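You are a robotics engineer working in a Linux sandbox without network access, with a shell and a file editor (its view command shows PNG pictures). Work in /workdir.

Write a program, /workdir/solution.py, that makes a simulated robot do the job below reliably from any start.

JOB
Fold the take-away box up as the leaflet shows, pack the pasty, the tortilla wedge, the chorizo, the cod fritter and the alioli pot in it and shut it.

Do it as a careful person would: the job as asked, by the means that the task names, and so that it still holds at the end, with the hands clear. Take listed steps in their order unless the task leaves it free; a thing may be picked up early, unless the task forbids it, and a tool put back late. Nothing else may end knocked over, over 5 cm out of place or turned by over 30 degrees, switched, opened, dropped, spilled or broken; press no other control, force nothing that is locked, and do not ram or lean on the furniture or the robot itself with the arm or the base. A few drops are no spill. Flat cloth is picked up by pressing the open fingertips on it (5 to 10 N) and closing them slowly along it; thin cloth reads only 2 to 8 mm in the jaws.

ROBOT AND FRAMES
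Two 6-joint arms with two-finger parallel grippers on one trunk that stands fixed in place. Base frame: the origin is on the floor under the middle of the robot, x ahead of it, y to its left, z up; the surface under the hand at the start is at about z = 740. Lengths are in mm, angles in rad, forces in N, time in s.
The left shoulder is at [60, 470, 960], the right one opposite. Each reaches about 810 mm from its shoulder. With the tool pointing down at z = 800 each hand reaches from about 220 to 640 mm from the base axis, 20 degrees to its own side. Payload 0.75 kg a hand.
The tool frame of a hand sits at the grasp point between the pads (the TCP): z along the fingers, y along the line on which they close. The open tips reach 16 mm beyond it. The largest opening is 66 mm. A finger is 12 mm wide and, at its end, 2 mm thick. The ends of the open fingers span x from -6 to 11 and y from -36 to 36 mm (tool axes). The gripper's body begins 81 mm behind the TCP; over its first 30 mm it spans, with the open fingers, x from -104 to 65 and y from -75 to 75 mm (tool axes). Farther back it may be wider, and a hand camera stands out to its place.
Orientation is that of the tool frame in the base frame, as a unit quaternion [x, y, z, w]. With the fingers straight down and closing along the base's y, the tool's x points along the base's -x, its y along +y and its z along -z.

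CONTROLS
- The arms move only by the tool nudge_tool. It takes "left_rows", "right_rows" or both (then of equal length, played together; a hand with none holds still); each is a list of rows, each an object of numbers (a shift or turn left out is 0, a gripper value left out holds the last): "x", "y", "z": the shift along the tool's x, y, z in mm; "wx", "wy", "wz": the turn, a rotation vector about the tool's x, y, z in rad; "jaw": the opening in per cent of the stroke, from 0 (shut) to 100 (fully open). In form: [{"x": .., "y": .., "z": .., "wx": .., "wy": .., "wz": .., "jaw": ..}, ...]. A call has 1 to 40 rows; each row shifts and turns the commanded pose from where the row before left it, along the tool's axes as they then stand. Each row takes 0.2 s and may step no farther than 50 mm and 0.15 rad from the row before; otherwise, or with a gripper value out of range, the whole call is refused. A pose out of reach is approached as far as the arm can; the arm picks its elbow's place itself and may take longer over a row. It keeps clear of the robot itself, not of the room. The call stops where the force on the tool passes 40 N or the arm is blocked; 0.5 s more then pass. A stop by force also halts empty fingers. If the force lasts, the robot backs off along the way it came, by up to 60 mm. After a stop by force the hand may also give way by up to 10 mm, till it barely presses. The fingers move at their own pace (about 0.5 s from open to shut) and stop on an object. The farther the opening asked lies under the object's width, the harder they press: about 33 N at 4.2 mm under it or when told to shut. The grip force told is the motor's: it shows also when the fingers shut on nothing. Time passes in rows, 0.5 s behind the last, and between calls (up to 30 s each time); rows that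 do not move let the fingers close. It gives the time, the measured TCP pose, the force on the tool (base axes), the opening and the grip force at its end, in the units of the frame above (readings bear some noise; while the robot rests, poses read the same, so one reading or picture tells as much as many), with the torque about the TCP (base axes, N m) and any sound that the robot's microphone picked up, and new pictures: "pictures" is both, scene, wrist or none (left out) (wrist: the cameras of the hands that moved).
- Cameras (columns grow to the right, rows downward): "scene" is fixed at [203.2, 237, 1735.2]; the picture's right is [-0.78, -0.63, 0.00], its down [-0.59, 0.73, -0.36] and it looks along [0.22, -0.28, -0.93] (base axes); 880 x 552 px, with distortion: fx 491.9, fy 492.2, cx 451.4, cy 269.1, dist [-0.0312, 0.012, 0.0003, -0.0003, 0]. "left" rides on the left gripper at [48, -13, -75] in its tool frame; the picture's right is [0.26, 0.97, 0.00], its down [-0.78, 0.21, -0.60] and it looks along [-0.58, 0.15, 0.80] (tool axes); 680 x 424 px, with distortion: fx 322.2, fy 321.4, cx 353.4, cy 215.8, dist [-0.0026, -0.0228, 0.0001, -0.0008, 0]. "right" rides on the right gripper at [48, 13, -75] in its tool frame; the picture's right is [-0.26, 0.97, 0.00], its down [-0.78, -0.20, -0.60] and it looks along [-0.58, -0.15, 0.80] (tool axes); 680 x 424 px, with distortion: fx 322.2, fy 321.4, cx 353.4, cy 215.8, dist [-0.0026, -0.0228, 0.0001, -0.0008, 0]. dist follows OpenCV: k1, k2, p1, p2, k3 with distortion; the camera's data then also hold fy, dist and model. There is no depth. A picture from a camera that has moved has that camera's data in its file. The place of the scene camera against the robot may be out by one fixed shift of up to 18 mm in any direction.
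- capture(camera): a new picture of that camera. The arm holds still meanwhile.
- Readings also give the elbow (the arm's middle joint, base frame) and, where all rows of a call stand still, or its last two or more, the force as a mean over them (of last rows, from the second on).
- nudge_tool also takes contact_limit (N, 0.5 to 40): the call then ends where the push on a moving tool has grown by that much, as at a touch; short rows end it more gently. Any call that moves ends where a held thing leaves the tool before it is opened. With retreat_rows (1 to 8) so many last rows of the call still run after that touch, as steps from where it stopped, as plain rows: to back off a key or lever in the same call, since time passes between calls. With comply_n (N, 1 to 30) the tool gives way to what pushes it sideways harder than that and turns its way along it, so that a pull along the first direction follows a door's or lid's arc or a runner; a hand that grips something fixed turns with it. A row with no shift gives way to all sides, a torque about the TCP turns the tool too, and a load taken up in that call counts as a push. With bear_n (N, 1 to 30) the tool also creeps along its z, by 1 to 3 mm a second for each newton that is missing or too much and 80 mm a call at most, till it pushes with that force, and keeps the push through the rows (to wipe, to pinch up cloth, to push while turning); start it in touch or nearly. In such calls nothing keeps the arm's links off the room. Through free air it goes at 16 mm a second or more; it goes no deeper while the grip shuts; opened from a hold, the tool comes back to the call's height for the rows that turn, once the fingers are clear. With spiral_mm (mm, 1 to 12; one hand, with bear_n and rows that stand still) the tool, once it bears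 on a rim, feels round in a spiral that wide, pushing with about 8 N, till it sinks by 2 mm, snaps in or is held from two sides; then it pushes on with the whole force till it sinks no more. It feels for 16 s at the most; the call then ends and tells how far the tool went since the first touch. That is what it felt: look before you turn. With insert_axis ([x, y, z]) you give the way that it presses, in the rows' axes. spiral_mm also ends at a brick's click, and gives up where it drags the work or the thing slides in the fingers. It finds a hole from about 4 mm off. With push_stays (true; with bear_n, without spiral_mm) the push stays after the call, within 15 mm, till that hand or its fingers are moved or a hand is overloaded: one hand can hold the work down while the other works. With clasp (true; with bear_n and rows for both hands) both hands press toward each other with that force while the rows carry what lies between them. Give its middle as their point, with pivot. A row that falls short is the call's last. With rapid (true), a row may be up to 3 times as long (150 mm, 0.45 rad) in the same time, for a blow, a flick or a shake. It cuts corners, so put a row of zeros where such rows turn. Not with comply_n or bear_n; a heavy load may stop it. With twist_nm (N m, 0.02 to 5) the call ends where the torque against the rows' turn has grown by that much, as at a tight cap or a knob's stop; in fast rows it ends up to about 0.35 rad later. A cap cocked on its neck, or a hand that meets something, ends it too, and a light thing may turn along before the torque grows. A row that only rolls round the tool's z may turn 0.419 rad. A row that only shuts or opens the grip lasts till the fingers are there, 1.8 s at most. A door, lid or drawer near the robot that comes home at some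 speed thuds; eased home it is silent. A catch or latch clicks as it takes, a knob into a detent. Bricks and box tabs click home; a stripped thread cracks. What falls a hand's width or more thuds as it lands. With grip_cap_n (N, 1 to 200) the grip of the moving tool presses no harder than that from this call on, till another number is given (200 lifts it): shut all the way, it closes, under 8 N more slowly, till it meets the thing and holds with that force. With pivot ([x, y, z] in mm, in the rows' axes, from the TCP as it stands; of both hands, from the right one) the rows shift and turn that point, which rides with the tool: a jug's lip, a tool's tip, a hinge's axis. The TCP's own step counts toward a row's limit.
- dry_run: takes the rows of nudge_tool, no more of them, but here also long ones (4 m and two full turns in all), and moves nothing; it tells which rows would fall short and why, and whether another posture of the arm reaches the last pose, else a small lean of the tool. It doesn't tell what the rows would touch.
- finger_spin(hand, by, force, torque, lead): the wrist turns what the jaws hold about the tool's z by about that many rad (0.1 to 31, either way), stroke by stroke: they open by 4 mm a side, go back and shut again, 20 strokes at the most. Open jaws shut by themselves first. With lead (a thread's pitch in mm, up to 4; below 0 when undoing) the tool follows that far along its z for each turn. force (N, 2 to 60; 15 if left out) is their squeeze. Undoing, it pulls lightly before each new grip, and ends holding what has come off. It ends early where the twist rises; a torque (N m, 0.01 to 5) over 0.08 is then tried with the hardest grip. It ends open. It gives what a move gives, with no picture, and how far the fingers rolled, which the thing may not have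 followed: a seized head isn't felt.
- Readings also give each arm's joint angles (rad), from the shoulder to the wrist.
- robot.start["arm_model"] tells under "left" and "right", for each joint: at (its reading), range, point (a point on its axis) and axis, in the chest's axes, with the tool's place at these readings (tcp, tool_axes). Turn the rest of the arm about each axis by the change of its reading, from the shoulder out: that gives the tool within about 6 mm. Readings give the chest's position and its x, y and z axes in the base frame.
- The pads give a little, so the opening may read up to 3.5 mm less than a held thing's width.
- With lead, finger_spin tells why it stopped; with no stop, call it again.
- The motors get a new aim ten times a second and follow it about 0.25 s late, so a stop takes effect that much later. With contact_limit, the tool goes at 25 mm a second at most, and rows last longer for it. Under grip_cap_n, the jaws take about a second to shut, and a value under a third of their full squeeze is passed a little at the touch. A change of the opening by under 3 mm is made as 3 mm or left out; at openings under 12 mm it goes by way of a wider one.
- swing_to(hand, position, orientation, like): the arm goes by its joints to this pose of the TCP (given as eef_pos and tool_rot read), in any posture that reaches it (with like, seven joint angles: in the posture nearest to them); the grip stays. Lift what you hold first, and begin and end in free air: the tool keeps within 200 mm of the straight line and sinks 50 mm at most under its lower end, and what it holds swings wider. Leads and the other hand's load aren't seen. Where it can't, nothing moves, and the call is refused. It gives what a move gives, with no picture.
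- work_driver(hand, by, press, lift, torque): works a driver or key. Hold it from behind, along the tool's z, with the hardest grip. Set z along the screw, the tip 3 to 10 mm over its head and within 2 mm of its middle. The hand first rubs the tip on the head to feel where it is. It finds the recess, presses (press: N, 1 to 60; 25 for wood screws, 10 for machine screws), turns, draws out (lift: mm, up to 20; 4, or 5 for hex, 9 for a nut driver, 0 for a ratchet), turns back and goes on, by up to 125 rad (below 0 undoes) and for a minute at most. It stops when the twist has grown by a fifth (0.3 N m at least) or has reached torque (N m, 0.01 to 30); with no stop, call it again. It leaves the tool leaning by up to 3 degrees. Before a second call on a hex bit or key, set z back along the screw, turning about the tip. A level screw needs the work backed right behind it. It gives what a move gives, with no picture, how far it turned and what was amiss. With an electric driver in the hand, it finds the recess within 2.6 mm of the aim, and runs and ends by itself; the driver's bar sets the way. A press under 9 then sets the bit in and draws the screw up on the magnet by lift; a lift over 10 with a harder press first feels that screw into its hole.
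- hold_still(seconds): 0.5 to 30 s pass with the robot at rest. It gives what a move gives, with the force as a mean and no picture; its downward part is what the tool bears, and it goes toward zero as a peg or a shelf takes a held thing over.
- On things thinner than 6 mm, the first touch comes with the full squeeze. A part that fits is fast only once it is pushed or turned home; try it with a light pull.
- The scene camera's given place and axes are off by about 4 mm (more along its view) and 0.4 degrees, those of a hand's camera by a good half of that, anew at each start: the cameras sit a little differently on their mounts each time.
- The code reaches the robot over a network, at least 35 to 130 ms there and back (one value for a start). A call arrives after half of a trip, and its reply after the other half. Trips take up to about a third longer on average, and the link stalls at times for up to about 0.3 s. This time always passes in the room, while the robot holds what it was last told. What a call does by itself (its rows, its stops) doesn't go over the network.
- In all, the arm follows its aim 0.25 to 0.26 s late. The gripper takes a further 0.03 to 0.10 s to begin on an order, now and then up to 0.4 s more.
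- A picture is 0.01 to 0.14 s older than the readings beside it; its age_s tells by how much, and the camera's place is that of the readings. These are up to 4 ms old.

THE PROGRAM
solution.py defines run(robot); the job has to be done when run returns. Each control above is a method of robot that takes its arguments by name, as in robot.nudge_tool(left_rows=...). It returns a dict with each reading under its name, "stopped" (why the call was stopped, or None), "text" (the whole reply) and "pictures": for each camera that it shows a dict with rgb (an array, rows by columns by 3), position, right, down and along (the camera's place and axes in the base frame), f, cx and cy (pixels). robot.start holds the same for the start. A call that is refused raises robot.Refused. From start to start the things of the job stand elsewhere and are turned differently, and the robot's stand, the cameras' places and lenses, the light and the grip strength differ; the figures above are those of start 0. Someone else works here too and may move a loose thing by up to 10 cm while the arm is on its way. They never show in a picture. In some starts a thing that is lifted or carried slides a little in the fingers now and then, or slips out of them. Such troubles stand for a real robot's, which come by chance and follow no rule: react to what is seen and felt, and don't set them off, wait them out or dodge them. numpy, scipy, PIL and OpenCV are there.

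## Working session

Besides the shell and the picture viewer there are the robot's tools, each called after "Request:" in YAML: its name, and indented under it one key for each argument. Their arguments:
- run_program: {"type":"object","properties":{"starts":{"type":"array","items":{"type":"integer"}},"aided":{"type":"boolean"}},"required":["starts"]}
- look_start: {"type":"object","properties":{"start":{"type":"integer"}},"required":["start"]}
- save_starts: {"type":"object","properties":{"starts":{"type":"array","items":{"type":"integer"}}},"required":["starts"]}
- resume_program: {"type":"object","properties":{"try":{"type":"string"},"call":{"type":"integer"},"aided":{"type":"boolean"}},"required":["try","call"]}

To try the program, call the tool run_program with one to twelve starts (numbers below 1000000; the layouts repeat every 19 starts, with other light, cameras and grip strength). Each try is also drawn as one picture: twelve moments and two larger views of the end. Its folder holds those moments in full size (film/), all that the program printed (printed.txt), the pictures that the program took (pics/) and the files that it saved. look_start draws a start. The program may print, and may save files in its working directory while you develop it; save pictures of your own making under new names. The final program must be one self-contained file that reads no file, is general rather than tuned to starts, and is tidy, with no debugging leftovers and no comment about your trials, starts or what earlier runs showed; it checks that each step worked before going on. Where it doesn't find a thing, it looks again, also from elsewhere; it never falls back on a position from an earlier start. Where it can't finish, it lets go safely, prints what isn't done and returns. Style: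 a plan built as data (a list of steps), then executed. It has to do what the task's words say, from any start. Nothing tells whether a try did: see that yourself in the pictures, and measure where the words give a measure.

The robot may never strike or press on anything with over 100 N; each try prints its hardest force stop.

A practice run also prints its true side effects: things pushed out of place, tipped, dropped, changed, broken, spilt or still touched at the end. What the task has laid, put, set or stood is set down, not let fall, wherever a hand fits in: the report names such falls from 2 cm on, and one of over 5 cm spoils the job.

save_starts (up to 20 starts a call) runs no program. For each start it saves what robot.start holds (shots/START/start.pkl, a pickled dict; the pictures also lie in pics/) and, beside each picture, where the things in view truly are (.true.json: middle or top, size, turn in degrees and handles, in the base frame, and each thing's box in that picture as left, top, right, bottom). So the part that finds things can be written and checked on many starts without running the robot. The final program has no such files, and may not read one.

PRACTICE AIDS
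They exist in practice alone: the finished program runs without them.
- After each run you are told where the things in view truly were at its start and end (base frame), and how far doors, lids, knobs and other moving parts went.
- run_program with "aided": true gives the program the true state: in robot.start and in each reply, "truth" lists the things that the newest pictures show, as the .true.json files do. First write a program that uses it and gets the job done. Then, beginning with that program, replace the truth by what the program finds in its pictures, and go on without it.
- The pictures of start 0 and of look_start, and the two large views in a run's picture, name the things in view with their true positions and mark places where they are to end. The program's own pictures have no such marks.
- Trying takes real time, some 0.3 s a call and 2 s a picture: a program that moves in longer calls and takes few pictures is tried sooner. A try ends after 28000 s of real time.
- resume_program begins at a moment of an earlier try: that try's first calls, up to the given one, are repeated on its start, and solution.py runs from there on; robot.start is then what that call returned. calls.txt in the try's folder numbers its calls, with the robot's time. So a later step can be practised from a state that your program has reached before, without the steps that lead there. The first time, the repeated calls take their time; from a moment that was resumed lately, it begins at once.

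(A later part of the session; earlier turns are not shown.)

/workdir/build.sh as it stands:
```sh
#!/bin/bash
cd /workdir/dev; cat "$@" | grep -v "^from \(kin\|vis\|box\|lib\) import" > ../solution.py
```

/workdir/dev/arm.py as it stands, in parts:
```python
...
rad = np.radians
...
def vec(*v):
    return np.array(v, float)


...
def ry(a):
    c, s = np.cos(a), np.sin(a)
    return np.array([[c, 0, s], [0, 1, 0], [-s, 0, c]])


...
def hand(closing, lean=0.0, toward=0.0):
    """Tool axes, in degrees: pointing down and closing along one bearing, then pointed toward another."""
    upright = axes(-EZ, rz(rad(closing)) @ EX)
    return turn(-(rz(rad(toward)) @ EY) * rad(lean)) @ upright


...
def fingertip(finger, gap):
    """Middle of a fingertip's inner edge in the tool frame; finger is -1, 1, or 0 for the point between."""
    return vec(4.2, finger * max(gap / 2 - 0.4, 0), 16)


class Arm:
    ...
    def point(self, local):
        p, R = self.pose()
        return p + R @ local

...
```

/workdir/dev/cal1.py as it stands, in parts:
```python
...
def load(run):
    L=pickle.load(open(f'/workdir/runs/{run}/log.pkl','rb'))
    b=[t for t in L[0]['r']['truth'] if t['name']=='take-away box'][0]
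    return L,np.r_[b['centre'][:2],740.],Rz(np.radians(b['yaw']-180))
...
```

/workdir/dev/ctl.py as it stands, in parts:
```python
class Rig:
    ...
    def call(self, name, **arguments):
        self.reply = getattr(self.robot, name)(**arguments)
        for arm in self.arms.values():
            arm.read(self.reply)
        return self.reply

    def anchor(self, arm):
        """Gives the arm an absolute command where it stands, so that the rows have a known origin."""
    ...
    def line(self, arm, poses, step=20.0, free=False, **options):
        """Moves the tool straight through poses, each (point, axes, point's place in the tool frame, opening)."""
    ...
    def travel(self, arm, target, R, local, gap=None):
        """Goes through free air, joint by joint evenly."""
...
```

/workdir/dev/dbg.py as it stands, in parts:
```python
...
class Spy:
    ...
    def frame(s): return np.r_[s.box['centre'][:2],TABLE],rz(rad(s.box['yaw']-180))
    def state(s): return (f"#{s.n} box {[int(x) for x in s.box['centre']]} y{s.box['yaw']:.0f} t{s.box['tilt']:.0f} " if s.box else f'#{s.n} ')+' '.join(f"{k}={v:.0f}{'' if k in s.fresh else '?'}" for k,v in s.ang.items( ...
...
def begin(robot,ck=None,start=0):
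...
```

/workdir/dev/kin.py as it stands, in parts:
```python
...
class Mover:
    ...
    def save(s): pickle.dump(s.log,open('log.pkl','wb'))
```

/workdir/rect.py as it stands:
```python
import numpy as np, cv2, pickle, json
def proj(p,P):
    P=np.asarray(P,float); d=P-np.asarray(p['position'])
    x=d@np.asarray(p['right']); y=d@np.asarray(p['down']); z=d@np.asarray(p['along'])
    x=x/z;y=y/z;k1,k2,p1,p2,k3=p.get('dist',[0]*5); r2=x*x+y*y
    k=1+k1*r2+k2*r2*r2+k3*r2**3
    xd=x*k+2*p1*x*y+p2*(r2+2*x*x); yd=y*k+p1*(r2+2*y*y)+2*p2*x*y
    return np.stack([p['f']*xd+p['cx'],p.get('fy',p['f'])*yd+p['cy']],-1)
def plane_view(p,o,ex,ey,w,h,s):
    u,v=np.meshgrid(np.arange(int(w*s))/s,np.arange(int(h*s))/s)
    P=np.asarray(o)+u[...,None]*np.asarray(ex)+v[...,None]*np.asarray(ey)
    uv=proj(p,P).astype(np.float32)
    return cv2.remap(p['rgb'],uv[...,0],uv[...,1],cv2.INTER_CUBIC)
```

View /workdir/start0/pics/000_scene.png

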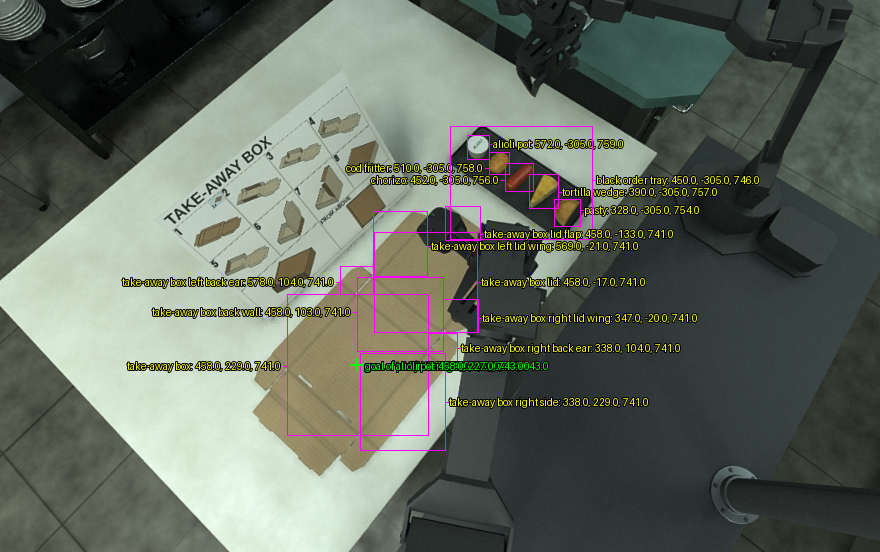

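```bash
cd /workdir; ls view runs runs/008_start0 runs/008_start0/pics; python3 -c "
import json
d=json.load(open('shots/0/pics/'+sorted(__import__('os').listdir('shots/0/pics'))[0].split('.')[0].replace('left','scene')+'.true.json'))
for t in (d if isinstance(d,list) else d.get('things',d)): print(t)
" | cut -c1-420; cat runs/008_start0/printed.txt | cut -c1-220
```

```text
runs:
002_start1
003_start1
004_start0
004_start13
004_start16
005_start0
006_start0
007_start0
008_start0

runs/008_start0:
calls.txt
ck_down.pkl
film
film.png
log.pkl
pics
printed.txt
solution.py

runs/008_start0/pics:
000_left.json
000_left.png
000_right.json
000_right.png
000_scene.json
000_scene.png
019_left.json
019_left.png
019_scene.json
019_scene.png

view:
a.png
b.png
s1.png
s16.png
{'name': 'take-away box', 'centre': [458.0, 229.0, 741.0], 'size': [193.0, 203.0, 3.0], 'yaw': 180.0, 'tilt': 0, 'foot_top_z': [740.0, 743.0], 'box': [287, 294, 428, 435]}
{'name': 'pasty', 'centre': [328.0, -305.0, 754.0], 'size': [72.0, 39.0, 20.0], 'yaw': -86.0, 'tilt': 0, 'foot_top_z': [744.0, 764.0], 'box': [554, 199, 580, 226]}
{'name': 'take-away box inside', 'top': [458.0, 227.0, 743.0], 'size': [166.0, 166.0], 'yaw': 180.0}
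{'name': 'tortilla wedge', 'centre': [390.0, -305.0, 757.0], 'size': [79.0, 40.0, 26.0], 'yaw': -90.0, 'tilt': 0, 'foot_top_z': [744.0, 770.0], 'box': [529, 174, 558, 208]}
{'name': 'chorizo', 'centre': [452.0, -305.0, 756.0], 'size': [80.0, 27.0, 24.0], 'yaw': -96.0, 'tilt': 0, 'foot_top_z': [744.0, 768.0], 'box': [505, 163, 533, 191]}
{'name': 'cod fritter', 'centre': [510.0, -305.0, 758.0], 'size': [56.0, 41.0, 28.0], 'yaw': -82.0, 'tilt': 0, 'foot_top_z': [744.0, 772.0], 'box': [489, 152, 509, 174]}
{'name': 'alioli pot', 'centre': [572.0, -305.0, 759.0], 'size': [49.0, 49.0, 31.0], 'yaw': -90.0, 'tilt': 0, 'foot_top_z': [744.0, 775.0], 'box': [467, 135, 489, 159]}
{'name': 'black order tray', 'centre': [450.0, -305.0, 746.0], 'size': [130.0, 320.0, 12.0], 'yaw': -90.0, 'tilt': 0, 'foot_top_z': [740.0, 752.0], 'box': [450, 126, 592, 239]}
{'name': 'take-away box right back ear', 'centre': [338.0, 104.0, 741.0], 'handles': [[342.0, 84.0, 741.0]], 'moves': 'turns', 'axis': [-1.0, 0.0, 0.0], 'pivot': [337.0, 131.0, 741.0], 'now': 0.0, 'shut_open': [90.0, 0.0], 'box': [428, 333, 457, 367]}
{'name': 'take-away box right lid wing', 'centre': [347.0, -20.0, 741.0], 'handles': [[334.0, -31.0, 741.0]], 'moves': 'turns', 'axis': [0.0, 1.0, 0.0], 'pivot': [366.0, -17.0, 741.0], 'now': 0.0, 'shut_open': [90.0, 0.0], 'box': [443, 299, 478, 332]}
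{'name': 'take-away box lid flap', 'centre': [458.0, -133.0, 741.0], 'handles': [[458.0, -145.0, 741.0]], 'moves': 'turns', 'axis': [-1.0, 0.0, 0.0], 'pivot': [458.0, -113.0, 741.0], 'now': 0.0, 'shut_open': [90.0, 0.0], 'box': [445, 206, 480, 240]}
{'name': 'take-away box back wall', 'centre': [458.0, 103.0, 741.0], 'moves': 'turns', 'axis': [-1.0, 0.0, 0.0], 'pivot': [458.0, 128.0, 741.0], 'now': -0.0, 'shut_open': [90.0, 0.0], 'box': [357, 277, 443, 351]}
{'name': 'take-away box lid', 'centre': [458.0, -17.0, 741.0], 'moves': 'turns', 'axis': [-1.0, 0.0, 0.0], 'pivot': [458.0, 80.0, 741.0], 'now': 0.0, 'shut_open': [90.0, 0.0], 'box': [374, 232, 477, 332]}
{'name': 'take-away box right side', 'centre': [338.0, 229.0, 741.0], 'moves': 'turns', 'axis': [0.0, 1.0, 0.0], 'pivot': [362.0, 229.0, 741.0], 'now': 0.0, 'shut_open': [90.0, 0.0], 'box': [360, 353, 445, 450]}
{'name': 'take-away box left lid wing', 'centre': [569.0, -21.0, 741.0], 'handles': [[582.0, -31.0, 741.0]], 'moves': 'turns', 'axis': [0.0, -1.0, 0.0], 'pivot': [550.0, -17.0, 741.0], 'now': 0.0, 'shut_open': [90.0, 0.0], 'box': [373, 211, 427, 276]}
{'name': 'take-away box left back ear', 'centre': [578.0, 104.0, 741.0], 'handles': [[569.0, 83.0, 741.0]], 'moves': 'turns', 'axis': [-1.0, 0.0, 0.0], 'pivot': [579.0, 131.0, 741.0], 'now': 0.0, 'shut_open': [90.0, 0.0], 'box': [340, 266, 373, 294]}
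above #2 box [458, 229, 741] y180 t0  gap 66.1 F [ 5.7 -6.8 -4. ] gf 0.0 in [-83.4   0.3  40.8] out [-148.6    0.1   37.8]
near #3 box [458, 229, 741] y180 t0  gap 66.1 F [ 0.8 -1.7  3.2] gf 0.2 in [-83.1   0.8   8.9] out [-148.4    0.6    5.9]
down #4 box [459, 229, 741] y180 t0  gap 66.1 F [-2.6  2.  17.9] gf 0.1 in [-82.5   0.8   3.5] out [-147.8    0.5    0.2]
CHECKPOINT down 4
pinch #5 box [460, 228, 741] y-180 t0  gap 60.2 F [-8.3  6.8 14.4] gf 3.7 in [-82.3  -0.8   3.6] out [-141.6   -1.1    0.7]
a=-2 #6 box [461, 228, 741] y-180 t0 sideN=1 gap 60.2 F [-8.4  6.5 13.2] gf 4.8 in [-82.3  -0.9   3.7] out [-141.6   -1.2    1.3]
a=-1.5 #7 box [461, 228, 741] y-180 t0 sideN=2 gap 60.2 F [-7.7  6.2 12.2] gf 3.9 in [-82.3  -0.9   3.6] out [-141.7   -1.1    1.8]
a=-1 #8 box [461, 228, 741] y-180 t0 sideN=2 gap 59.9 F [-8.1  5.1 14.8] gf 4.0 in [-82.4  -0.9   3.6] out [-141.4   -1.1    2.2]
a=0 #9 box [461, 228, 741] y-180 t0 sideN=3 gap 59.9 F [-8.9  6.5 12.8] gf 3.5 in [-82.2  -0.8   3.8] out [-141.3   -1.1    3.4]
a=1 #10 box [461, 228, 741] y-180 t0 sideN=5 gap 59.9 F [-8.8  6.4 13. ] gf 3.0 in [-82.1  -1.    3.6] out [-141.2   -1.3    4.4]
a=2 #11 box [461, 228, 741] y-180 t0 sideN=6 gap 59.9 F [-8.8  6.4 14. ] gf 4.0 in [-82.   -1.    3.5] out [-141.1   -1.3    5.1]
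a=4 #12 box [461, 228, 741] y-180 t0 sideN=7 gap 59.9 F [-8.4  5.6 14. ] gf 3.2 in [-82.2  -1.    3.5] out [-141.1   -1.5    7.3]
a=6 #13 box [455, 228, 741] y-179 t0  gap 35.8 F [-1.6  2.1  5. ] gf 0.4 in [-90.4  -1.3   3.6] out [-125.2   -1.4    6.9]
open #14 box [466, 226, 742] y-180 t0  gap 65.8 F [ 7.1 -6.5 -5.3] gf 0.1 in [-82.   -0.7   5.8] out [-146.7   -0.6   12.4]
up #15 box [466, 226, 742] y-180 t0  gap 65.8 F [ 0.6 -0.5 -5.3] gf 0.0 in [-83.3  -1.2  81.3] out [-148.    -1.2   87.5]
```

```bash
cd /workdir; python3 - <<'E'
import pickle,numpy as np,cv2
from rect import *
from PIL import Image
best=[]
for s in range(19):
    d=pickle.load(open(f'shots/{s}/start.pkl','rb'))
    p=d['pictures']['scene']
    print(s,np.round(p['position']),round(p['f']),p['rgb'].shape, end=' | ')
d=pickle.load(open('shots/0/start.pkl','rb'))
im=Image.fromarray(d['pictures']['scene']['rgb']).crop((150,60,410,330)).resize((1170,1215),Image.LANCZOS); im.save('view/a.png')
print(d.keys())
E
ls runs/004_start13/pics | head -40
```

```text
0 [ 203.  237. 1735.] 492 (552, 880, 3) | 1 [ -40. -314. 1457.] 668 (552, 880, 3) | 2 [ 227.  288. 1755.] 534 (552, 880, 3) | 3 [ 226. -408. 1602.] 541 (552, 880, 3) | 4 [ 261.   53. 1787.] 584 (552, 880, 3) | 5 [ 175.  200. 1755.] 527 (552, 880, 3) | 6 [ 265.  -12. 1803.] 524 (552, 880, 3) | 7 [ 221.  132. 1776.] 560 (552, 880, 3) | 8 [ 288. -489. 1575.] 521 (552, 880, 3) | 9 [ 124.  718. 1431.] 527 (552, 880, 3) | 10 [ 190.  -40. 1802.] 577 (552, 880, 3) | 11 [ 219.  253. 1742.] 497 (552, 880, 3) | 12 [ 226.  308. 1741.] 489 (552, 880, 3) | 13 [ 141.  522. 2038.] 676 (552, 880, 3) | 14 [ 347.  781. 1482.] 484 (552, 880, 3) | 15 [ 211.  223. 2084.] 728 (552, 880, 3) | 16 [  -2. -374. 1592.] 728 (552, 880, 3) | 17 [ 270.  252. 1720.] 485 (552, 880,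 3) | 18 [ 150.  126. 2102.] 728 (552, 880, 3) | dict_keys(['stopped', 'text', 't', 'left_eef_pos', 'left_tool_rot', 'left_wrist_force', 'left_moment', 'left_finger_gap', 'left_gripper_force', 'left_joint angles', 'left_elbow', 'right_eef_pos', 'right_tool_rot', 'right_wrist_force', 'right_moment', 'right_finger_gap', 'right_gripper_force', 'right_joint angles', 'right_elbow', 'chest position', 'chest axes', 'pictures', 'arm_model'])
000_left.json
000_left.png
000_right.json
000_right.png
000_scene.json
000_scene.png
002_left.json
002_left.png
003_left.json
003_left.png
005_left.json
005_left.png
006_left.json
006_left.png
008_left.json
008_left.png
009_left.json
009_left.png
011_left.json
011_left.png
012_left.json
012_left.png
013_left.json
013_left.png
015_left.json
015_left.png
016_left.json
016_left.png
018_left.json
018_left.png
019_left.json
019_left.png
020_left.json
020_left.png
022_left.json
022_left.png
023_left.json
023_left.png
025_left.json
025_left.png
```

View /workdir/view/a.png

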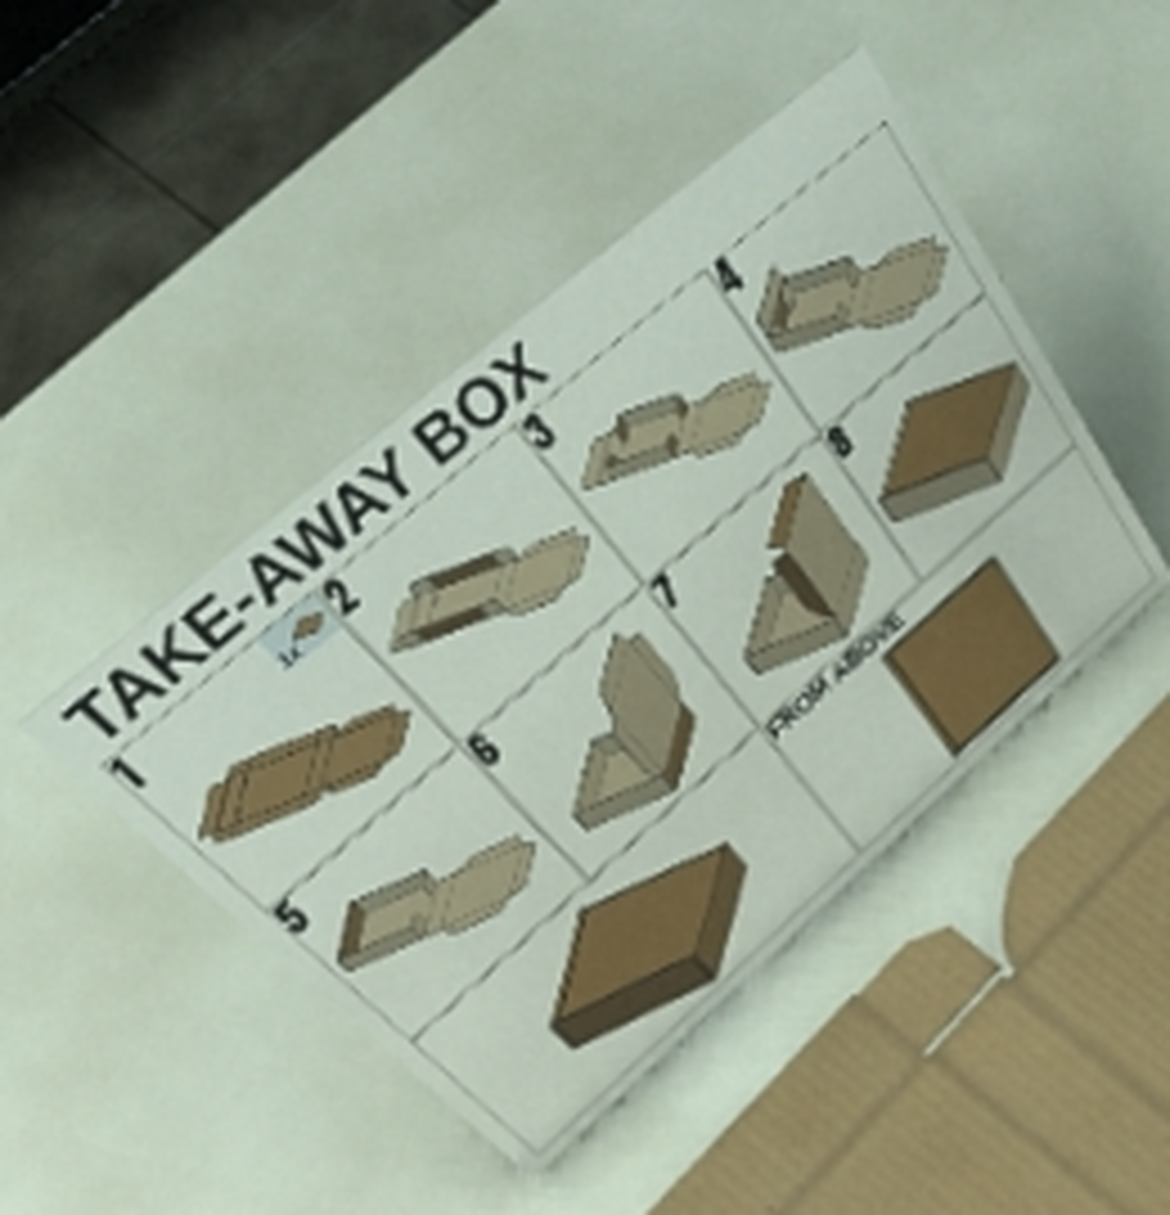

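```bash
cd /workdir/dev; cat > e2.py <<'E'
def run(robot):
    spy,rig,_=begin(robot); L=rig.left
    def say(tag): 
        B,BR=spy.frame()
        print(tag,spy.state(),'gap',L.gap,'F',L.force,'gf',rig.reply['left_gripper_force'],'in',BR.T@(L.point(fingertip(1,L.gap))-B),'out',BR.T@(L.point(fingertip(-1,L.gap))-B))
    try:
        rig.anchor(L)
        for cap,press in ((8,-3),(12,-5)):
            B,BR=spy.frame(); W=lambda *v:B+BR@vec(*v)
            H=lambda a:BR@ry(rad(a))@hand(0)
            inner=fingertip(1,66); X=-83
            rig.travel(L,W(X,0,40),H(-3.5),inner,66)
            rig.line(L,[(W(X,0,10),H(-3.5),inner,66)],step=8)
            rig.line(L,[(W(X,0,press),H(-3.5),inner,66)],step=3); say('down')
            rig.line(L,[(W(X,0,press),H(-3.5),fingertip(1,61),0)]*6,grip_cap_n=cap); say('pinch')
            g=L.gap
            def pose(th):
                e=vec(-96.5-48*np.cos(rad(th))-X,48*np.sin(rad(th))+0.5-3)
                return (W(X,0,press),H(np.degrees(np.arctan2(e[1],-e[0]))),fingertip(1,g-61.5+np.linalg.norm(e)),None)
            for ths in ((2,5,10,15),(20,25,30),(40,50)):
                rig.line(L,[pose(t) for t in ths],step=20); say(f'th={ths[-1]}')
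                if L.gap<45: break
            p=pose(ths[-1])
            ok=L.gap>45
            rig.line(L,[(p[0],p[1],fingertip(1,66),66)]*3,step=3); say('open')
            rig.line(L,[(p[0]+vec(0,0,60),p[1],fingertip(1,66),66)],pictures='both'); say('up')
            if ok: break
    finally: pickle.dump(spy.log,open('log.pkl','wb'))
E
../build.sh arm.py ctl.py dbg.py e2.py
```

```text
(no output)
```

Request:
run_program:
  starts: [0]
  aided: true

```text
start 0: the program ran to its end; ended at 30 s after 16 calls; force stops 0; side effects: none; picture: runs/009_start0/film.png
truly, at the start (base frame, mm): take-away box middle [458.0, 229.0, 741.0], turned 180.0 degrees; pasty middle [328.0, -305.0, 754.0], turned -86.0 degrees; take-away box inside top [458.0, 227.0, 743.0], turned 180.0 degrees; tortilla wedge middle [390.0, -305.0, 757.0], turned -90.0 degrees; chorizo middle [452.0, -305.0, 756.0], turned -96.0 degrees; cod fritter middle [510.0, -305.0, 758.0], turned -82.0 degrees; alioli pot middle [572.0, -305.0, 759.0], turned -90.0 degrees; black order tray middle [450.0, -305.0, 746.0], turned -90.0 degrees; take-away box right back ear middle [338.0, 104.0, 741.0], turned to 0.0 degrees (shut 90.0, open 0.0); take-away box right lid wing middle [347.0, -20.0, 741.0], turned to 0.0 degrees (shut 90.0, open 0.0); take-away box lid flap middle [458.0, -133.0, 741.0], turned to 0.0 degrees (shut 90.0, open 0.0); take-away box back wall middle [458.0, 103.0, 741.0], turned to -0.0 degrees (shut 90.0, open 0.0); take-away box lid middle [458.0, -17.0, 741.0], turned to 0.0 degrees (shut 90.0, open 0.0); take-away box right side middle [338.0, 229.0, 741.0], turned to 0.0 degrees (shut 90.0, open 0.0); take-away box left lid wing middle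 [569.0, -21.0, 741.0], turned to 0.0 degrees (shut 90.0, open 0.0); take-away box left back ear middle [578.0, 104.0, 741.0], turned to 0.0 degrees (shut 90.0, open 0.0)
truly, at the end (base frame, mm): take-away box middle [478.0, 222.0, 742.0], turned -179.0 degrees; pasty middle [328.0, -305.0, 754.0], turned -86.0 degrees; take-away box inside top [478.0, 220.0, 743.0], turned -179.0 degrees; tortilla wedge middle [390.0, -305.0, 757.0], turned -90.0 degrees; chorizo middle [452.0, -305.0, 756.0], turned -96.0 degrees; cod fritter middle [510.0, -305.0, 758.0], turned -82.0 degrees; alioli pot middle [572.0, -305.0, 759.0], turned -90.0 degrees; take-away box right side middle [357.0, 220.0, 742.0], turned to 1.0 degrees (shut 90.0, open 0.0); take-away box right back ear middle [360.0, 95.0, 742.0], turned to 0.1 degrees (shut 90.0, open 0.0); take-away box front wall middle [475.0, 348.0, 742.0], turned to 0.1 degrees (shut 90.0, open 0.0); take-away box back wall middle [480.0, 96.0, 742.0], turned to -0.0 degrees (shut 90.0, open 0.0); take-away box wall top middle [475.0, 375.0, 742.0], turned to -0.0 degrees (shut 90.0, open 0.0); take-away box inner wall middle [474.0, 402.0, 742.0], turned to -0.0 degrees (shut 90.0, open 0.0); take-away box left side middle [598.0, 224.0, 742.0], turned to 0.0 degrees (shut 90.0, open 0.0); take-away box right lid wing middle [372.0, -29.0, 742.0], turned to 0.0 degrees (shut 90.0, open 0.0); black order tray middle [450.0, -305.0, 746.0], turned -90.0 degrees
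truly, parts that move: take-away box right back ear turns from 90 (shut) to 0 (open) degrees: 0 at the start, 0 to 0.1 on the way, 0.1 at the end; take-away box right lid wing turns from 90 (shut) to 0 (open) degrees: 0 at the start, 0 to 0 on the way, 0 at the end; take-away box lid flap turns from 90 (shut) to 0 (open) degrees: 0 at the start, 0 to 0 on the way, 0 at the end; take-away box back wall turns from 90 (shut) to 0 (open) degrees: -0 at the start, -0 to -0 on the way, -0 at the end; take-away box lid turns from 90 (shut) to 0 (open) degrees: 0 at the start, 0 to 0 on the way, 0 at the end; take-away box right side turns from 90 (shut) to 0 (open) degrees: 0 at the start, 0 to 13.3 on the way, 1 at the end; take-away box left lid wing turns from 90 (shut) to 0 (open) degrees: 0 at the start, 0 to 0 on the way, 0 at the end; take-away box left back ear turns from 90 (shut) to 0 (open) degrees: 0 at the start, 0 to 0 on the way, 0 at the end
down #4 box [458, 229, 741] y180 t0  gap 66.1 F [-6.7  6.8 28.4] gf 0.4 in [-83.4   1.4   4.4] out [-148.6    1.3    0.3]
pinch #5 box [458, 229, 741] y180 t0  gap 61.6 F [-12.3   8.6  30.8] gf 6.2 in [-87.1  -0.    3.4] out [-147.8    1.1    0.2]
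th=15 #6 box [460, 228, 741] y-180 t0  gap 42.6 F [-1.8  2.4  9.2] gf 0.5 in [-87.8  -1.1   4. ] out [-129.1   -1.1   10.1]
open #7 box [465, 226, 741] y-180 t0  gap 66.1 F [ 6.8 -6.2  2.3] gf 0.1 in [-86.1  -1.    3.7] out [-150.7   -1.1   13.6]
up #8 box [465, 226, 742] y-180 t0  gap 66.1 F [ 0.1  1.3 -6.1] gf 0.0 in [-90.5   2.4  58.4] out [-155.     2.6   69. ]
down #11 box [465, 226, 742] y-180 t0  gap 66.1 F [-7.4  6.7 29.3] gf 0.2 in [-82.7   0.3   4.7] out [-147.9    0.3    0.3]
pinch #12 box [465, 225, 741] y-180 t0  gap 54.6 F [-15.2  11.2  28.6] gf 8.7 in [-89.9  -1.2   3.7] out [-143.6   -0.1    0.5]
th=15 #13 box [473, 223, 741] y-179 t0 sideN=13 gap 51.2 F [-11.1   5.3  20.3] gf 9.9 in [-93.2  -1.    3.6] out [-143.     0.2   11.4]
th=30 #14 box [472, 223, 741] y-179 t0 sideN=1 gap 37.0 F [-4.9  1.7 10. ] gf 0.1 in [-94.1  -0.6   4.3] out [-128.     0.3   16.9]
open #15 box [478, 221, 741] y-179 t0 sideN=1 gap 65.5 F [ 7.5 -7.4  4.5] gf 0.1 in [-92.2  -1.    4.3] out [-152.8    0.6   26.8]
up #16 box [478, 222, 742] y-179 t0 sideN=1 gap 65.8 F [-0.7  0.3 -5.6] gf 0.1 in [-96.8   4.1  54.5] out [-157.3    5.3   78. ]
```

```bash
cd /workdir/dev; cat > e2.py <<'E'
def run(robot):
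    spy,rig,_=begin(robot); L=rig.left
    def say(tag): 
        B,BR=spy.frame(); th=rad(spy.ang.get('sideN',0)); o=BR.T@(L.point(fingertip(-1,L.gap))-B)
        rel=(o[0]+96.5)*np.sin(th)+(o[2]-1.5)*np.cos(th)
        print(tag,'th %.1f'%np.degrees(th),'gap',L.gap,'Fz',L.force[2],'gf',rig.reply['left_gripper_force'],'in',(BR.T@(L.point(fingertip(1,L.gap))-B))[::2],'out',o[::2],'rel %.1f'%rel)
    try:
        rig.anchor(L)
        for cap,press in ((9,-4),(15,-5.5),(22,-6.5)):
            B,BR=spy.frame(); W=lambda *v:B+BR@vec(*v)
            H=lambda a:BR@ry(rad(a))@hand(0)
            inner=fingertip(1,66); X=-82.5
            rig.travel(L,W(X,0,40),H(-2),inner,66)
            rig.line(L,[(W(X,0,10),H(-2),inner,66)],step=8)
            rig.line(L,[(W(X,0,-2),H(-2),inner,66)],step=3); say('down')
            rig.line(L,[(W(X,0,-2),H(-2),fingertip(1,61),0)]*6,grip_cap_n=4); say('pinch')
            g=L.gap
            def pose(th):
                e=vec(-96.5-48*np.cos(rad(th))-X,48*np.sin(rad(th))+0.5-3)
                return (W(X,0,press),H(np.degrees(np.arctan2(e[1],-e[0]))+0.6),fingertip(1,g-62+np.linalg.norm(e)),0)
            rig.line(L,[pose(2)]*2); say('2')
            rig.line(L,[pose(2)]*2,grip_cap_n=cap); say('cap')
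            for th in (6,10,14,18,23,30,40,50):
                rig.line(L,[pose(th)],step=3); say(f'th={th}')
                if L.gap<45: break
            p=pose(th)
            ok=L.gap>45
            rig.line(L,[(W(X,0,6),p[1],p[2],66)]*3,step=3); say('open')
            rig.line(L,[(p[0]+vec(0,0,60),p[1],fingertip(1,66),66)],pictures='both'); say('up')
            if ok: break
    finally: pickle.dump(spy.log,open('log.pkl','wb'))
E
../build.sh arm.py ctl.py dbg.py e2.py
```

```text
(no output)
```

Request:
run_program:
  starts: [0]
  aided: true

```text
start 0: the program ran to its end; ended at 60 s after 37 calls; force stops 0; side effects: none; picture: runs/010_start0/film.png
truly, at the start (base frame, mm): take-away box middle [458.0, 229.0, 741.0], turned 180.0 degrees; pasty middle [328.0, -305.0, 754.0], turned -86.0 degrees; take-away box inside top [458.0, 227.0, 743.0], turned 180.0 degrees; tortilla wedge middle [390.0, -305.0, 757.0], turned -90.0 degrees; chorizo middle [452.0, -305.0, 756.0], turned -96.0 degrees; cod fritter middle [510.0, -305.0, 758.0], turned -82.0 degrees; alioli pot middle [572.0, -305.0, 759.0], turned -90.0 degrees; black order tray middle [450.0, -305.0, 746.0], turned -90.0 degrees; take-away box right back ear middle [338.0, 104.0, 741.0], turned to 0.0 degrees (shut 90.0, open 0.0); take-away box right lid wing middle [347.0, -20.0, 741.0], turned to 0.0 degrees (shut 90.0, open 0.0); take-away box lid flap middle [458.0, -133.0, 741.0], turned to 0.0 degrees (shut 90.0, open 0.0); take-away box back wall middle [458.0, 103.0, 741.0], turned to -0.0 degrees (shut 90.0, open 0.0); take-away box lid middle [458.0, -17.0, 741.0], turned to 0.0 degrees (shut 90.0, open 0.0); take-away box right side middle [338.0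, 229.0, 741.0], turned to 0.0 degrees (shut 90.0, open 0.0); take-away box left lid wing middle [569.0, -21.0, 741.0], turned to 0.0 degrees (shut 90.0, open 0.0); take-away box left back ear middle [578.0, 104.0, 741.0], turned to 0.0 degrees (shut 90.0, open 0.0)
truly, at the end (base frame, mm): take-away box middle [484.0, 215.0, 742.0], turned -179.0 degrees; pasty middle [328.0, -305.0, 754.0], turned -86.0 degrees; take-away box inside top [484.0, 214.0, 743.0], turned -179.0 degrees; tortilla wedge middle [390.0, -305.0, 757.0], turned -90.0 degrees; chorizo middle [452.0, -305.0, 756.0], turned -96.0 degrees; cod fritter middle [510.0, -305.0, 758.0], turned -82.0 degrees; alioli pot middle [572.0, -305.0, 759.0], turned -90.0 degrees; take-away box right side middle [363.0, 212.0, 743.0], turned to 4.3 degrees (shut 90.0, open 0.0); take-away box right back ear middle [366.0, 87.0, 743.0], turned to 0.1 degrees (shut 90.0, open 0.0); take-away box front wall middle [481.0, 341.0, 742.0], turned to 0.1 degrees (shut 90.0, open 0.0); take-away box back wall middle [487.0, 90.0, 741.0], turned to -0.0 degrees (shut 90.0, open 0.0); take-away box wall top middle [480.0, 368.0, 742.0], turned to 0.0 degrees (shut 90.0, open 0.0); take-away box inner wall middle [480.0, 395.0, 742.0], turned to -0.0 degrees (shut 90.0, open 0.0); take-away box left side middle [605.0, 218.0, 742.0], turned to 0.1 degrees (shut 90.0, open 0.0); take-away box right lid wing middle [379.0, -37.0, 742.0], turned to 0.0 degrees (shut 90.0, open 0.0); black order tray middle [450.0, -305.0, 746.0], turned -90.0 degrees
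truly, parts that move: take-away box right back ear turns from 90 (shut) to 0 (open) degrees: 0 at the start, 0 to 0.1 on the way, 0.1 at the end; take-away box right lid wing turns from 90 (shut) to 0 (open) degrees: 0 at the start, 0 to 0 on the way, 0 at the end; take-away box lid flap turns from 90 (shut) to 0 (open) degrees: 0 at the start, 0 to 0 on the way, 0 at the end; take-away box back wall turns from 90 (shut) to 0 (open) degrees: -0 at the start, -0 to -0 on the way, -0 at the end; take-away box lid turns from 90 (shut) to 0 (open) degrees: 0 at the start, 0 to 0 on the way, 0 at the end; take-away box right side turns from 90 (shut) to 0 (open) degrees: 0 at the start, 0 to 18.6 on the way, 4.3 at the end; take-away box left lid wing turns from 90 (shut) to 0 (open) degrees: 0 at the start, 0 to 0 on the way, 0 at the end; take-away box left back ear turns from 90 (shut) to 0 (open) degrees: 0 at the start, 0 to 0 on the way, 0 at the end
down th 0.0 gap 65.0 Fz 20.8 gf 0.1 in [-82.    3.3] out [-146.2    0.8] rel -0.7
pinch th 0.2 gap 60.5 Fz 16.4 gf 3.8 in [-84.6   3.6] out [-144.3    1.2] rel -0.5
2 th 2.4 gap 60.5 Fz 20.4 gf 3.5 in [-83.9   3.3] out [-143.6    2.6] rel -0.9
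cap th 2.7 gap 60.5 Fz 21.1 gf 9.5 in [-84.6   3.4] out [-144.3    2.9] rel -0.9
th=6 th 6.3 gap 60.2 Fz 18.1 gf 9.5 in [-84.8   3.6] out [-144.2    6. ] rel -0.7
th=10 th 10.2 gap 60.2 Fz 19.3 gf 8.3 in [-84.7   3.9] out [-143.8    9.6] rel -0.4
th=14 th 0.0 gap 42.3 Fz 9.8 gf 0.7 in [-85.2   3.8] out [-126.2    9.7] rel 8.2
open th 0.1 gap 66.1 Fz -6.3 gf 0.1 in [-83.8   8.5] out [-148.3   18.3] rel 16.7
up th 0.1 gap 66.1 Fz -4.3 gf 0.0 in [-89.3  58.3] out [-153.8   68.4] rel 66.8
down th 0.1 gap 65.2 Fz 19.3 gf 0.1 in [-81.5   3.6] out [-145.9    0.9] rel -0.7
pinch th 0.3 gap 63.0 Fz 17.7 gf 2.0 in [-82.1   3.6] out [-144.2    1.1] rel -0.7
2 th 1.9 gap 63.0 Fz 23.4 gf 2.3 in [-81.4   3.5] out [-143.6    2.3] rel -0.7
cap th 2.4 gap 62.7 Fz 21.4 gf 12.3 in [-81.4   3.5] out [-143.3    2.8] rel -0.7
th=6 th 6.3 gap 62.7 Fz 21.5 gf 15.9 in [-82.2   3.4] out [-144.1    5.9] rel -0.9
th=10 th 10.4 gap 62.4 Fz 22.8 gf 15.0 in [-82.3   3.6] out [-143.6    9.4] rel -0.8
th=14 th 14.3 gap 61.9 Fz 21.6 gf 14.1 in [-82.2   3.8] out [-142.7   12.6] rel -0.6
th=18 th 0.0 gap 37.0 Fz 10.0 gf 0.0 in [-83.8   3.8] out [-119.3   10.8] rel 9.3
open th 0.1 gap 66.1 Fz -4.7 gf 0.1 in [-81.4   7.6] out [-145.3   21.1] rel 19.5
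up th 0.1 gap 66.1 Fz -4.6 gf 0.1 in [-85.8  54.1] out [-149.5   68. ] rel 66.5
down th 0.1 gap 65.2 Fz 22.6 gf 0.1 in [-81.8   3.5] out [-146.2    0.8] rel -0.8
pinch th -0.0 gap 63.0 Fz 19.1 gf 2.5 in [-82.1   3.5] out [-144.2    0.6] rel -0.9
2 th 2.0 gap 62.7 Fz 27.4 gf 4.3 in [-82.2   3.5] out [-144.1    2.3] rel -0.9
cap th 2.2 gap 62.4 Fz 25.7 gf 19.3 in [-82.2   3.5] out [-143.8    2.4] rel -0.9
th=6 th 5.9 gap 62.4 Fz 24.2 gf 18.8 in [-81.8   3.5] out [-143.3    5.6] rel -0.7
th=10 th 10.0 gap 62.2 Fz 24.1 gf 18.1 in [-81.7   3.6] out [-142.9    8.9] rel -0.8
th=14 th 14.2 gap 61.9 Fz 22.1 gf 19.9 in [-81.7   3.8] out [-142.2   12.4] rel -0.6
th=18 th 18.6 gap 61.3 Fz 23.3 gf 18.1 in [-81.6   4. ] out [-140.9   16. ] rel -0.4
th=23 th 4.3 gap 30.0 Fz 11.0 gf 0.2 in [-88.1   4.2] out [-116.3   11.9] rel 8.9
open th 4.3 gap 65.8 Fz -5.0 gf 0.0 in [-86.    6.4] out [-148.6   24. ] rel 18.5
up th 4.3 gap 65.8 Fz -4.4 gf 0.0 in [-91.4  50.7] out [-153.9   68.6] rel 62.6
```

```bash
cd /workdir; python3 - <<'E'
import pickle,numpy as np
log=pickle.load(open('runs/010_start0/log.pkl','rb'))
for i,(n,k,r) in enumerate(log):
    th=[t['now'] for t in r.get('truth',[]) if t['name'].endswith('right side')]
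    if i>11: print(i+1,th,r['left_wrist_force'],r['left_moment'],r['left_gripper_force'],r['left_finger_gap'],r['t'])
print(log[-1][2]['text'])
E
```

```text
13 [0.1] [6.8, -5.4, -4.6] [0.11, 0.17, 0.08] 0.0 66.1 25.2
14 [0.1] [1.2, 0.2, 3.2] [0.1, 0.17, 0.07] 0.1 66.1 26.5
15 [0.1] [-4.6, 3.3, 19.3] [0.3, -0.39, 0.15] 0.1 65.2 27.9
16 [0.3] [-10.0, 6.5, 17.7] [0.1, -0.6, 0.11] 2.0 63.0 29.7
17 [1.9] [-12.5, 9.1, 23.4] [0.21, -0.89, 0.02] 2.3 63.0 30.6
18 [2.4] [-10.9, 7.5, 21.4] [0.18, -0.83, 0.1] 12.3 62.7 31.6
19 [6.3] [-10.7, 8.3, 21.5] [0.21, -0.86, 0.15] 15.9 62.7 33.3
20 [10.4] [-11.9, 8.4, 22.8] [0.16, -0.92, 0.12] 15.0 62.4 34.4
21 [14.3] [-9.8, 8.4, 21.6] [0.19, -0.94, 0.11] 14.1 61.9 35.6
22 [0.0] [2.7, -0.5, 10.0] [0.19, -0.08, -0.1] 0.0 37.0 37.3
23 [0.1] [7.3, -5.7, -4.7] [0.09, 0.15, 0.02] 0.1 66.1 39.1
24 [0.1] [-0.6, -0.4, -4.6] [-0.18, -0.08, 0.09] 0.1 66.1 40.2
25 [0.1] [6.7, -5.9, -3.6] [0.07, 0.16, 0.05] 0.1 66.1 42.4
26 [0.1] [0.5, -0.2, 2.6] [0.1, 0.17, 0.05] 0.1 66.1 43.8
27 [0.1] [-8.7, 7.9, 22.6] [0.37, -0.45, 0.17] 0.1 65.2 45.1
28 [-0.0] [-10.8, 7.0, 19.1] [0.18, -0.41, 0.06] 2.5 63.0 46.9
29 [2.0] [-10.7, 8.2, 27.4] [0.48, -0.9, 0.14] 4.3 62.7 48.4
30 [2.2] [-9.7, 8.7, 25.7] [0.46, -0.72, 0.1] 19.3 62.4 49.3
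31 [5.9] [-11.9, 9.3, 24.2] [0.23, -0.88, 0.09] 18.8 62.4 50.5
32 [10.0] [-12.3, 8.6, 24.1] [0.21, -0.94, 0.11] 18.1 62.2 51.7
33 [14.2] [-11.3, 7.2, 22.1] [0.21, -0.93, 0.05] 19.9 61.9 53.3
34 [18.6] [-11.4, 8.3, 23.3] [0.25, -0.93, 0.02] 18.1 61.3 54.5
35 [4.3] [0.6, 0.8, 11.0] [0.16, -0.05, -0.13] 0.2 30.0 56.4
36 [4.3] [7.5, -6.8, -5.0] [-0.08, -0.05, 0.05] 0.0 65.8 58.4
37 [4.3] [-0.3, 0.3, -4.4] [-0.13, -0.13, 0.05] 0.0 65.8 59.5
t: 59.5
left_eef_pos: [366.9, 216.4, 813.3]
left_tool_rot: [0.707, 0.694, -0.093, -0.099]
left_wrist_force: [-0.3, 0.3, -4.4]
left_moment: [-0.13, -0.13, 0.05]
left_finger_gap: 65.8
left_gripper_force: 0.0
left_joint angles: [0.618, 0.532, 0.0, 1.691, 0.162, 1.152, -1.056]
left_elbow: [225.9, 352.0, 1188.0]
right_eef_pos: [477.8, -366.7, 1000.0]
right_tool_rot: [-0.001, 1.0, -0.003, -0.006]
right_wrist_force: [1.0, 0.2, -0.4]
right_moment: [-0.02, 0.03, 0.0]
right_finger_gap: 66.1
right_gripper_force: 0.1
right_joint angles: [0.243, 0.262, 0.0, 1.424, -0.002, 1.47, 0.241]
right_elbow: [190.9, -436.9, 1234.0]
left joints allow a turn about the tool's z of: [1.92, -4.014]
chest position: [0.1, -0.0, 959.9]
chest axes: [[1.0, 0.0, 0.0], [0.0, 1.0, 0.0], [0.0, 0.0, 1.0]]
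```

View /workdir/runs/010_start0/film.png

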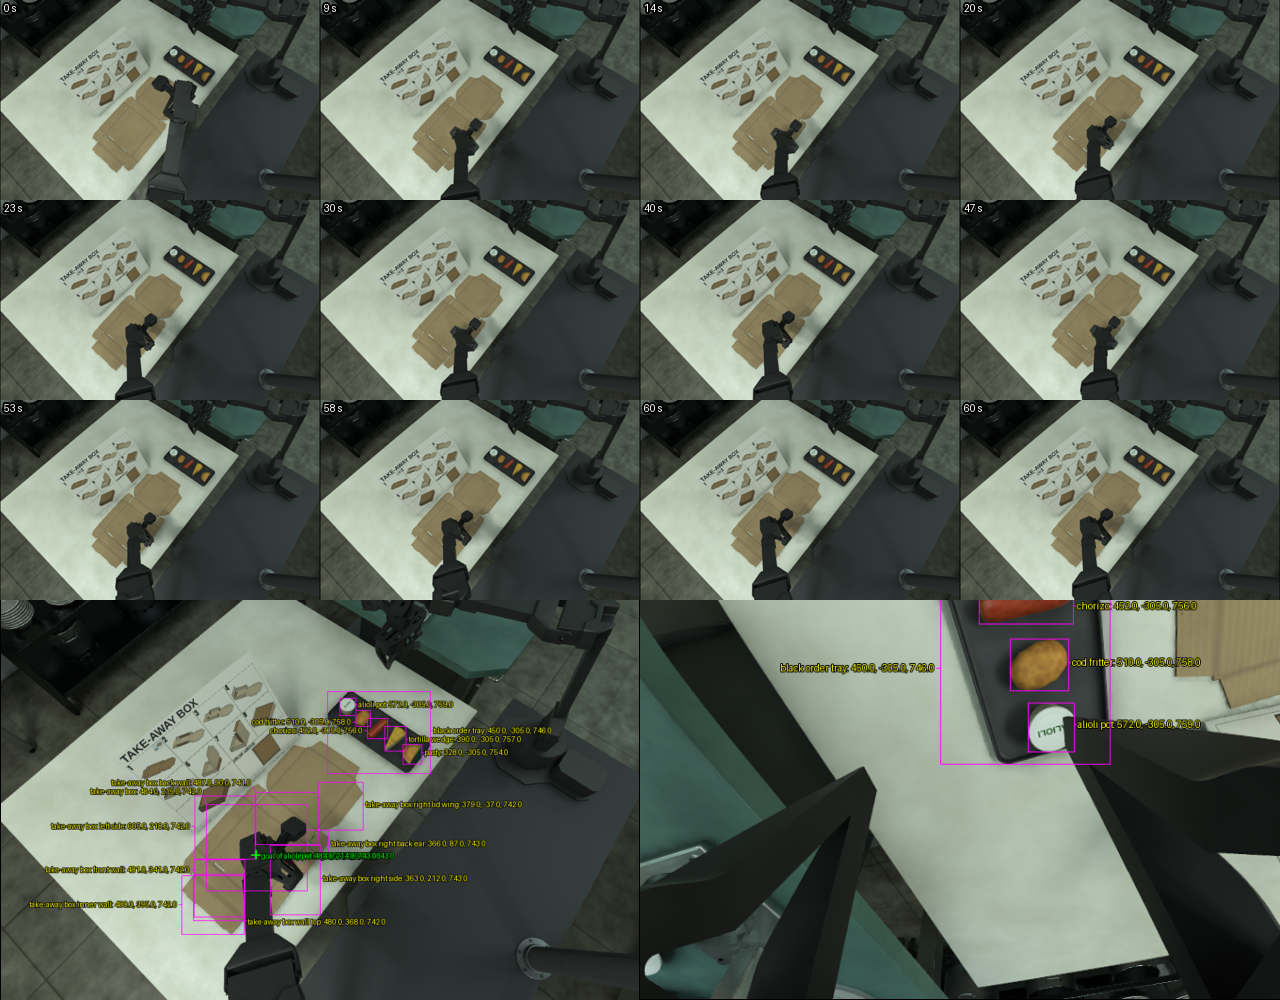

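```bash
cd /workdir/dev; cat > e2.py <<'E'
def run(robot):
    spy,rig,_=begin(robot); L=rig.left
    def say(tag): 
        B,BR=spy.frame(); th=rad(spy.ang.get('sideN',0)); o=BR.T@(L.point(fingertip(-1,L.gap))-B)
        rel=(o[0]+96.5)*np.sin(th)+(o[2]-1.5)*np.cos(th)
        print(tag,'th %.1f'%np.degrees(th),'gap',L.gap,'Fz',L.force[2],'My',rig.reply['left_moment'][1],'gf',rig.reply['left_gripper_force'],'in',(BR.T@(L.point(fingertip(1,L.gap))-B))[::2],'out',o[::2],'rel %.1f'%rel)
    try:
        rig.anchor(L)
        for cap,press,ths,back in ((25,-6.5,(6,12,16,19),(12,4)),(10,-3,(10,15,20,25,30,35,40,45,50),())):
            B,BR=spy.frame(); W=lambda *v:B+BR@vec(*v)
            H=lambda a:BR@ry(rad(a))@hand(0)
            inner=fingertip(1,66); X=-82.5
            if back: rig.travel(L,W(X,0,40),H(-2),inner,66)
            rig.line(L,[(W(X,0,10),H(-2),inner,66)],step=8)
            rig.line(L,[(W(X,0,-2),H(-2),inner,66)],step=3); say('down')
            rig.line(L,[(W(X,0,-2),H(-2),fingertip(1,61),0)]*6,grip_cap_n=4); say('pinch')
            g=L.gap; t0=spy.ang['sideN']
            def pose(th,jaw=0):
                e=vec(-96.5-48*np.cos(rad(th))-X,48*np.sin(rad(th))+0.5-3)
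                return (W(X,0,press),H(np.degrees(np.arctan2(e[1],-e[0]))+0.6),fingertip(1,g-62+np.linalg.norm(e)),jaw)
            rig.line(L,[pose(2)]*2); rig.line(L,[pose(2)]*2,grip_cap_n=cap); say('cap')
            for th in ths:
                rig.line(L,[pose(th)],step=3); say(f'th={th}')
                if L.gap<40: break
            if back:
                rig.call('hold_still',seconds=5); say('held')
            for th in back:
                rig.line(L,[pose(th)],step=3); say(f'back={th}')
            p=pose(th)
            rig.line(L,[(W(X,0,1),p[1],p[2],66),(W(X,0,6),p[1],fingertip(1,66),66),(W(X,0,6),p[1],fingertip(1,66),66)],step=30); say('open')
        rig.line(L,[(p[0]+vec(0,0,60),p[1],fingertip(1,66),66)],pictures='both'); say('up')
        rig.call('hold_still',seconds=20); say('later')
    finally: pickle.dump(spy.log,open('log.pkl','wb'))
E
../build.sh arm.py ctl.py dbg.py e2.py
```

```text
(no output)
```

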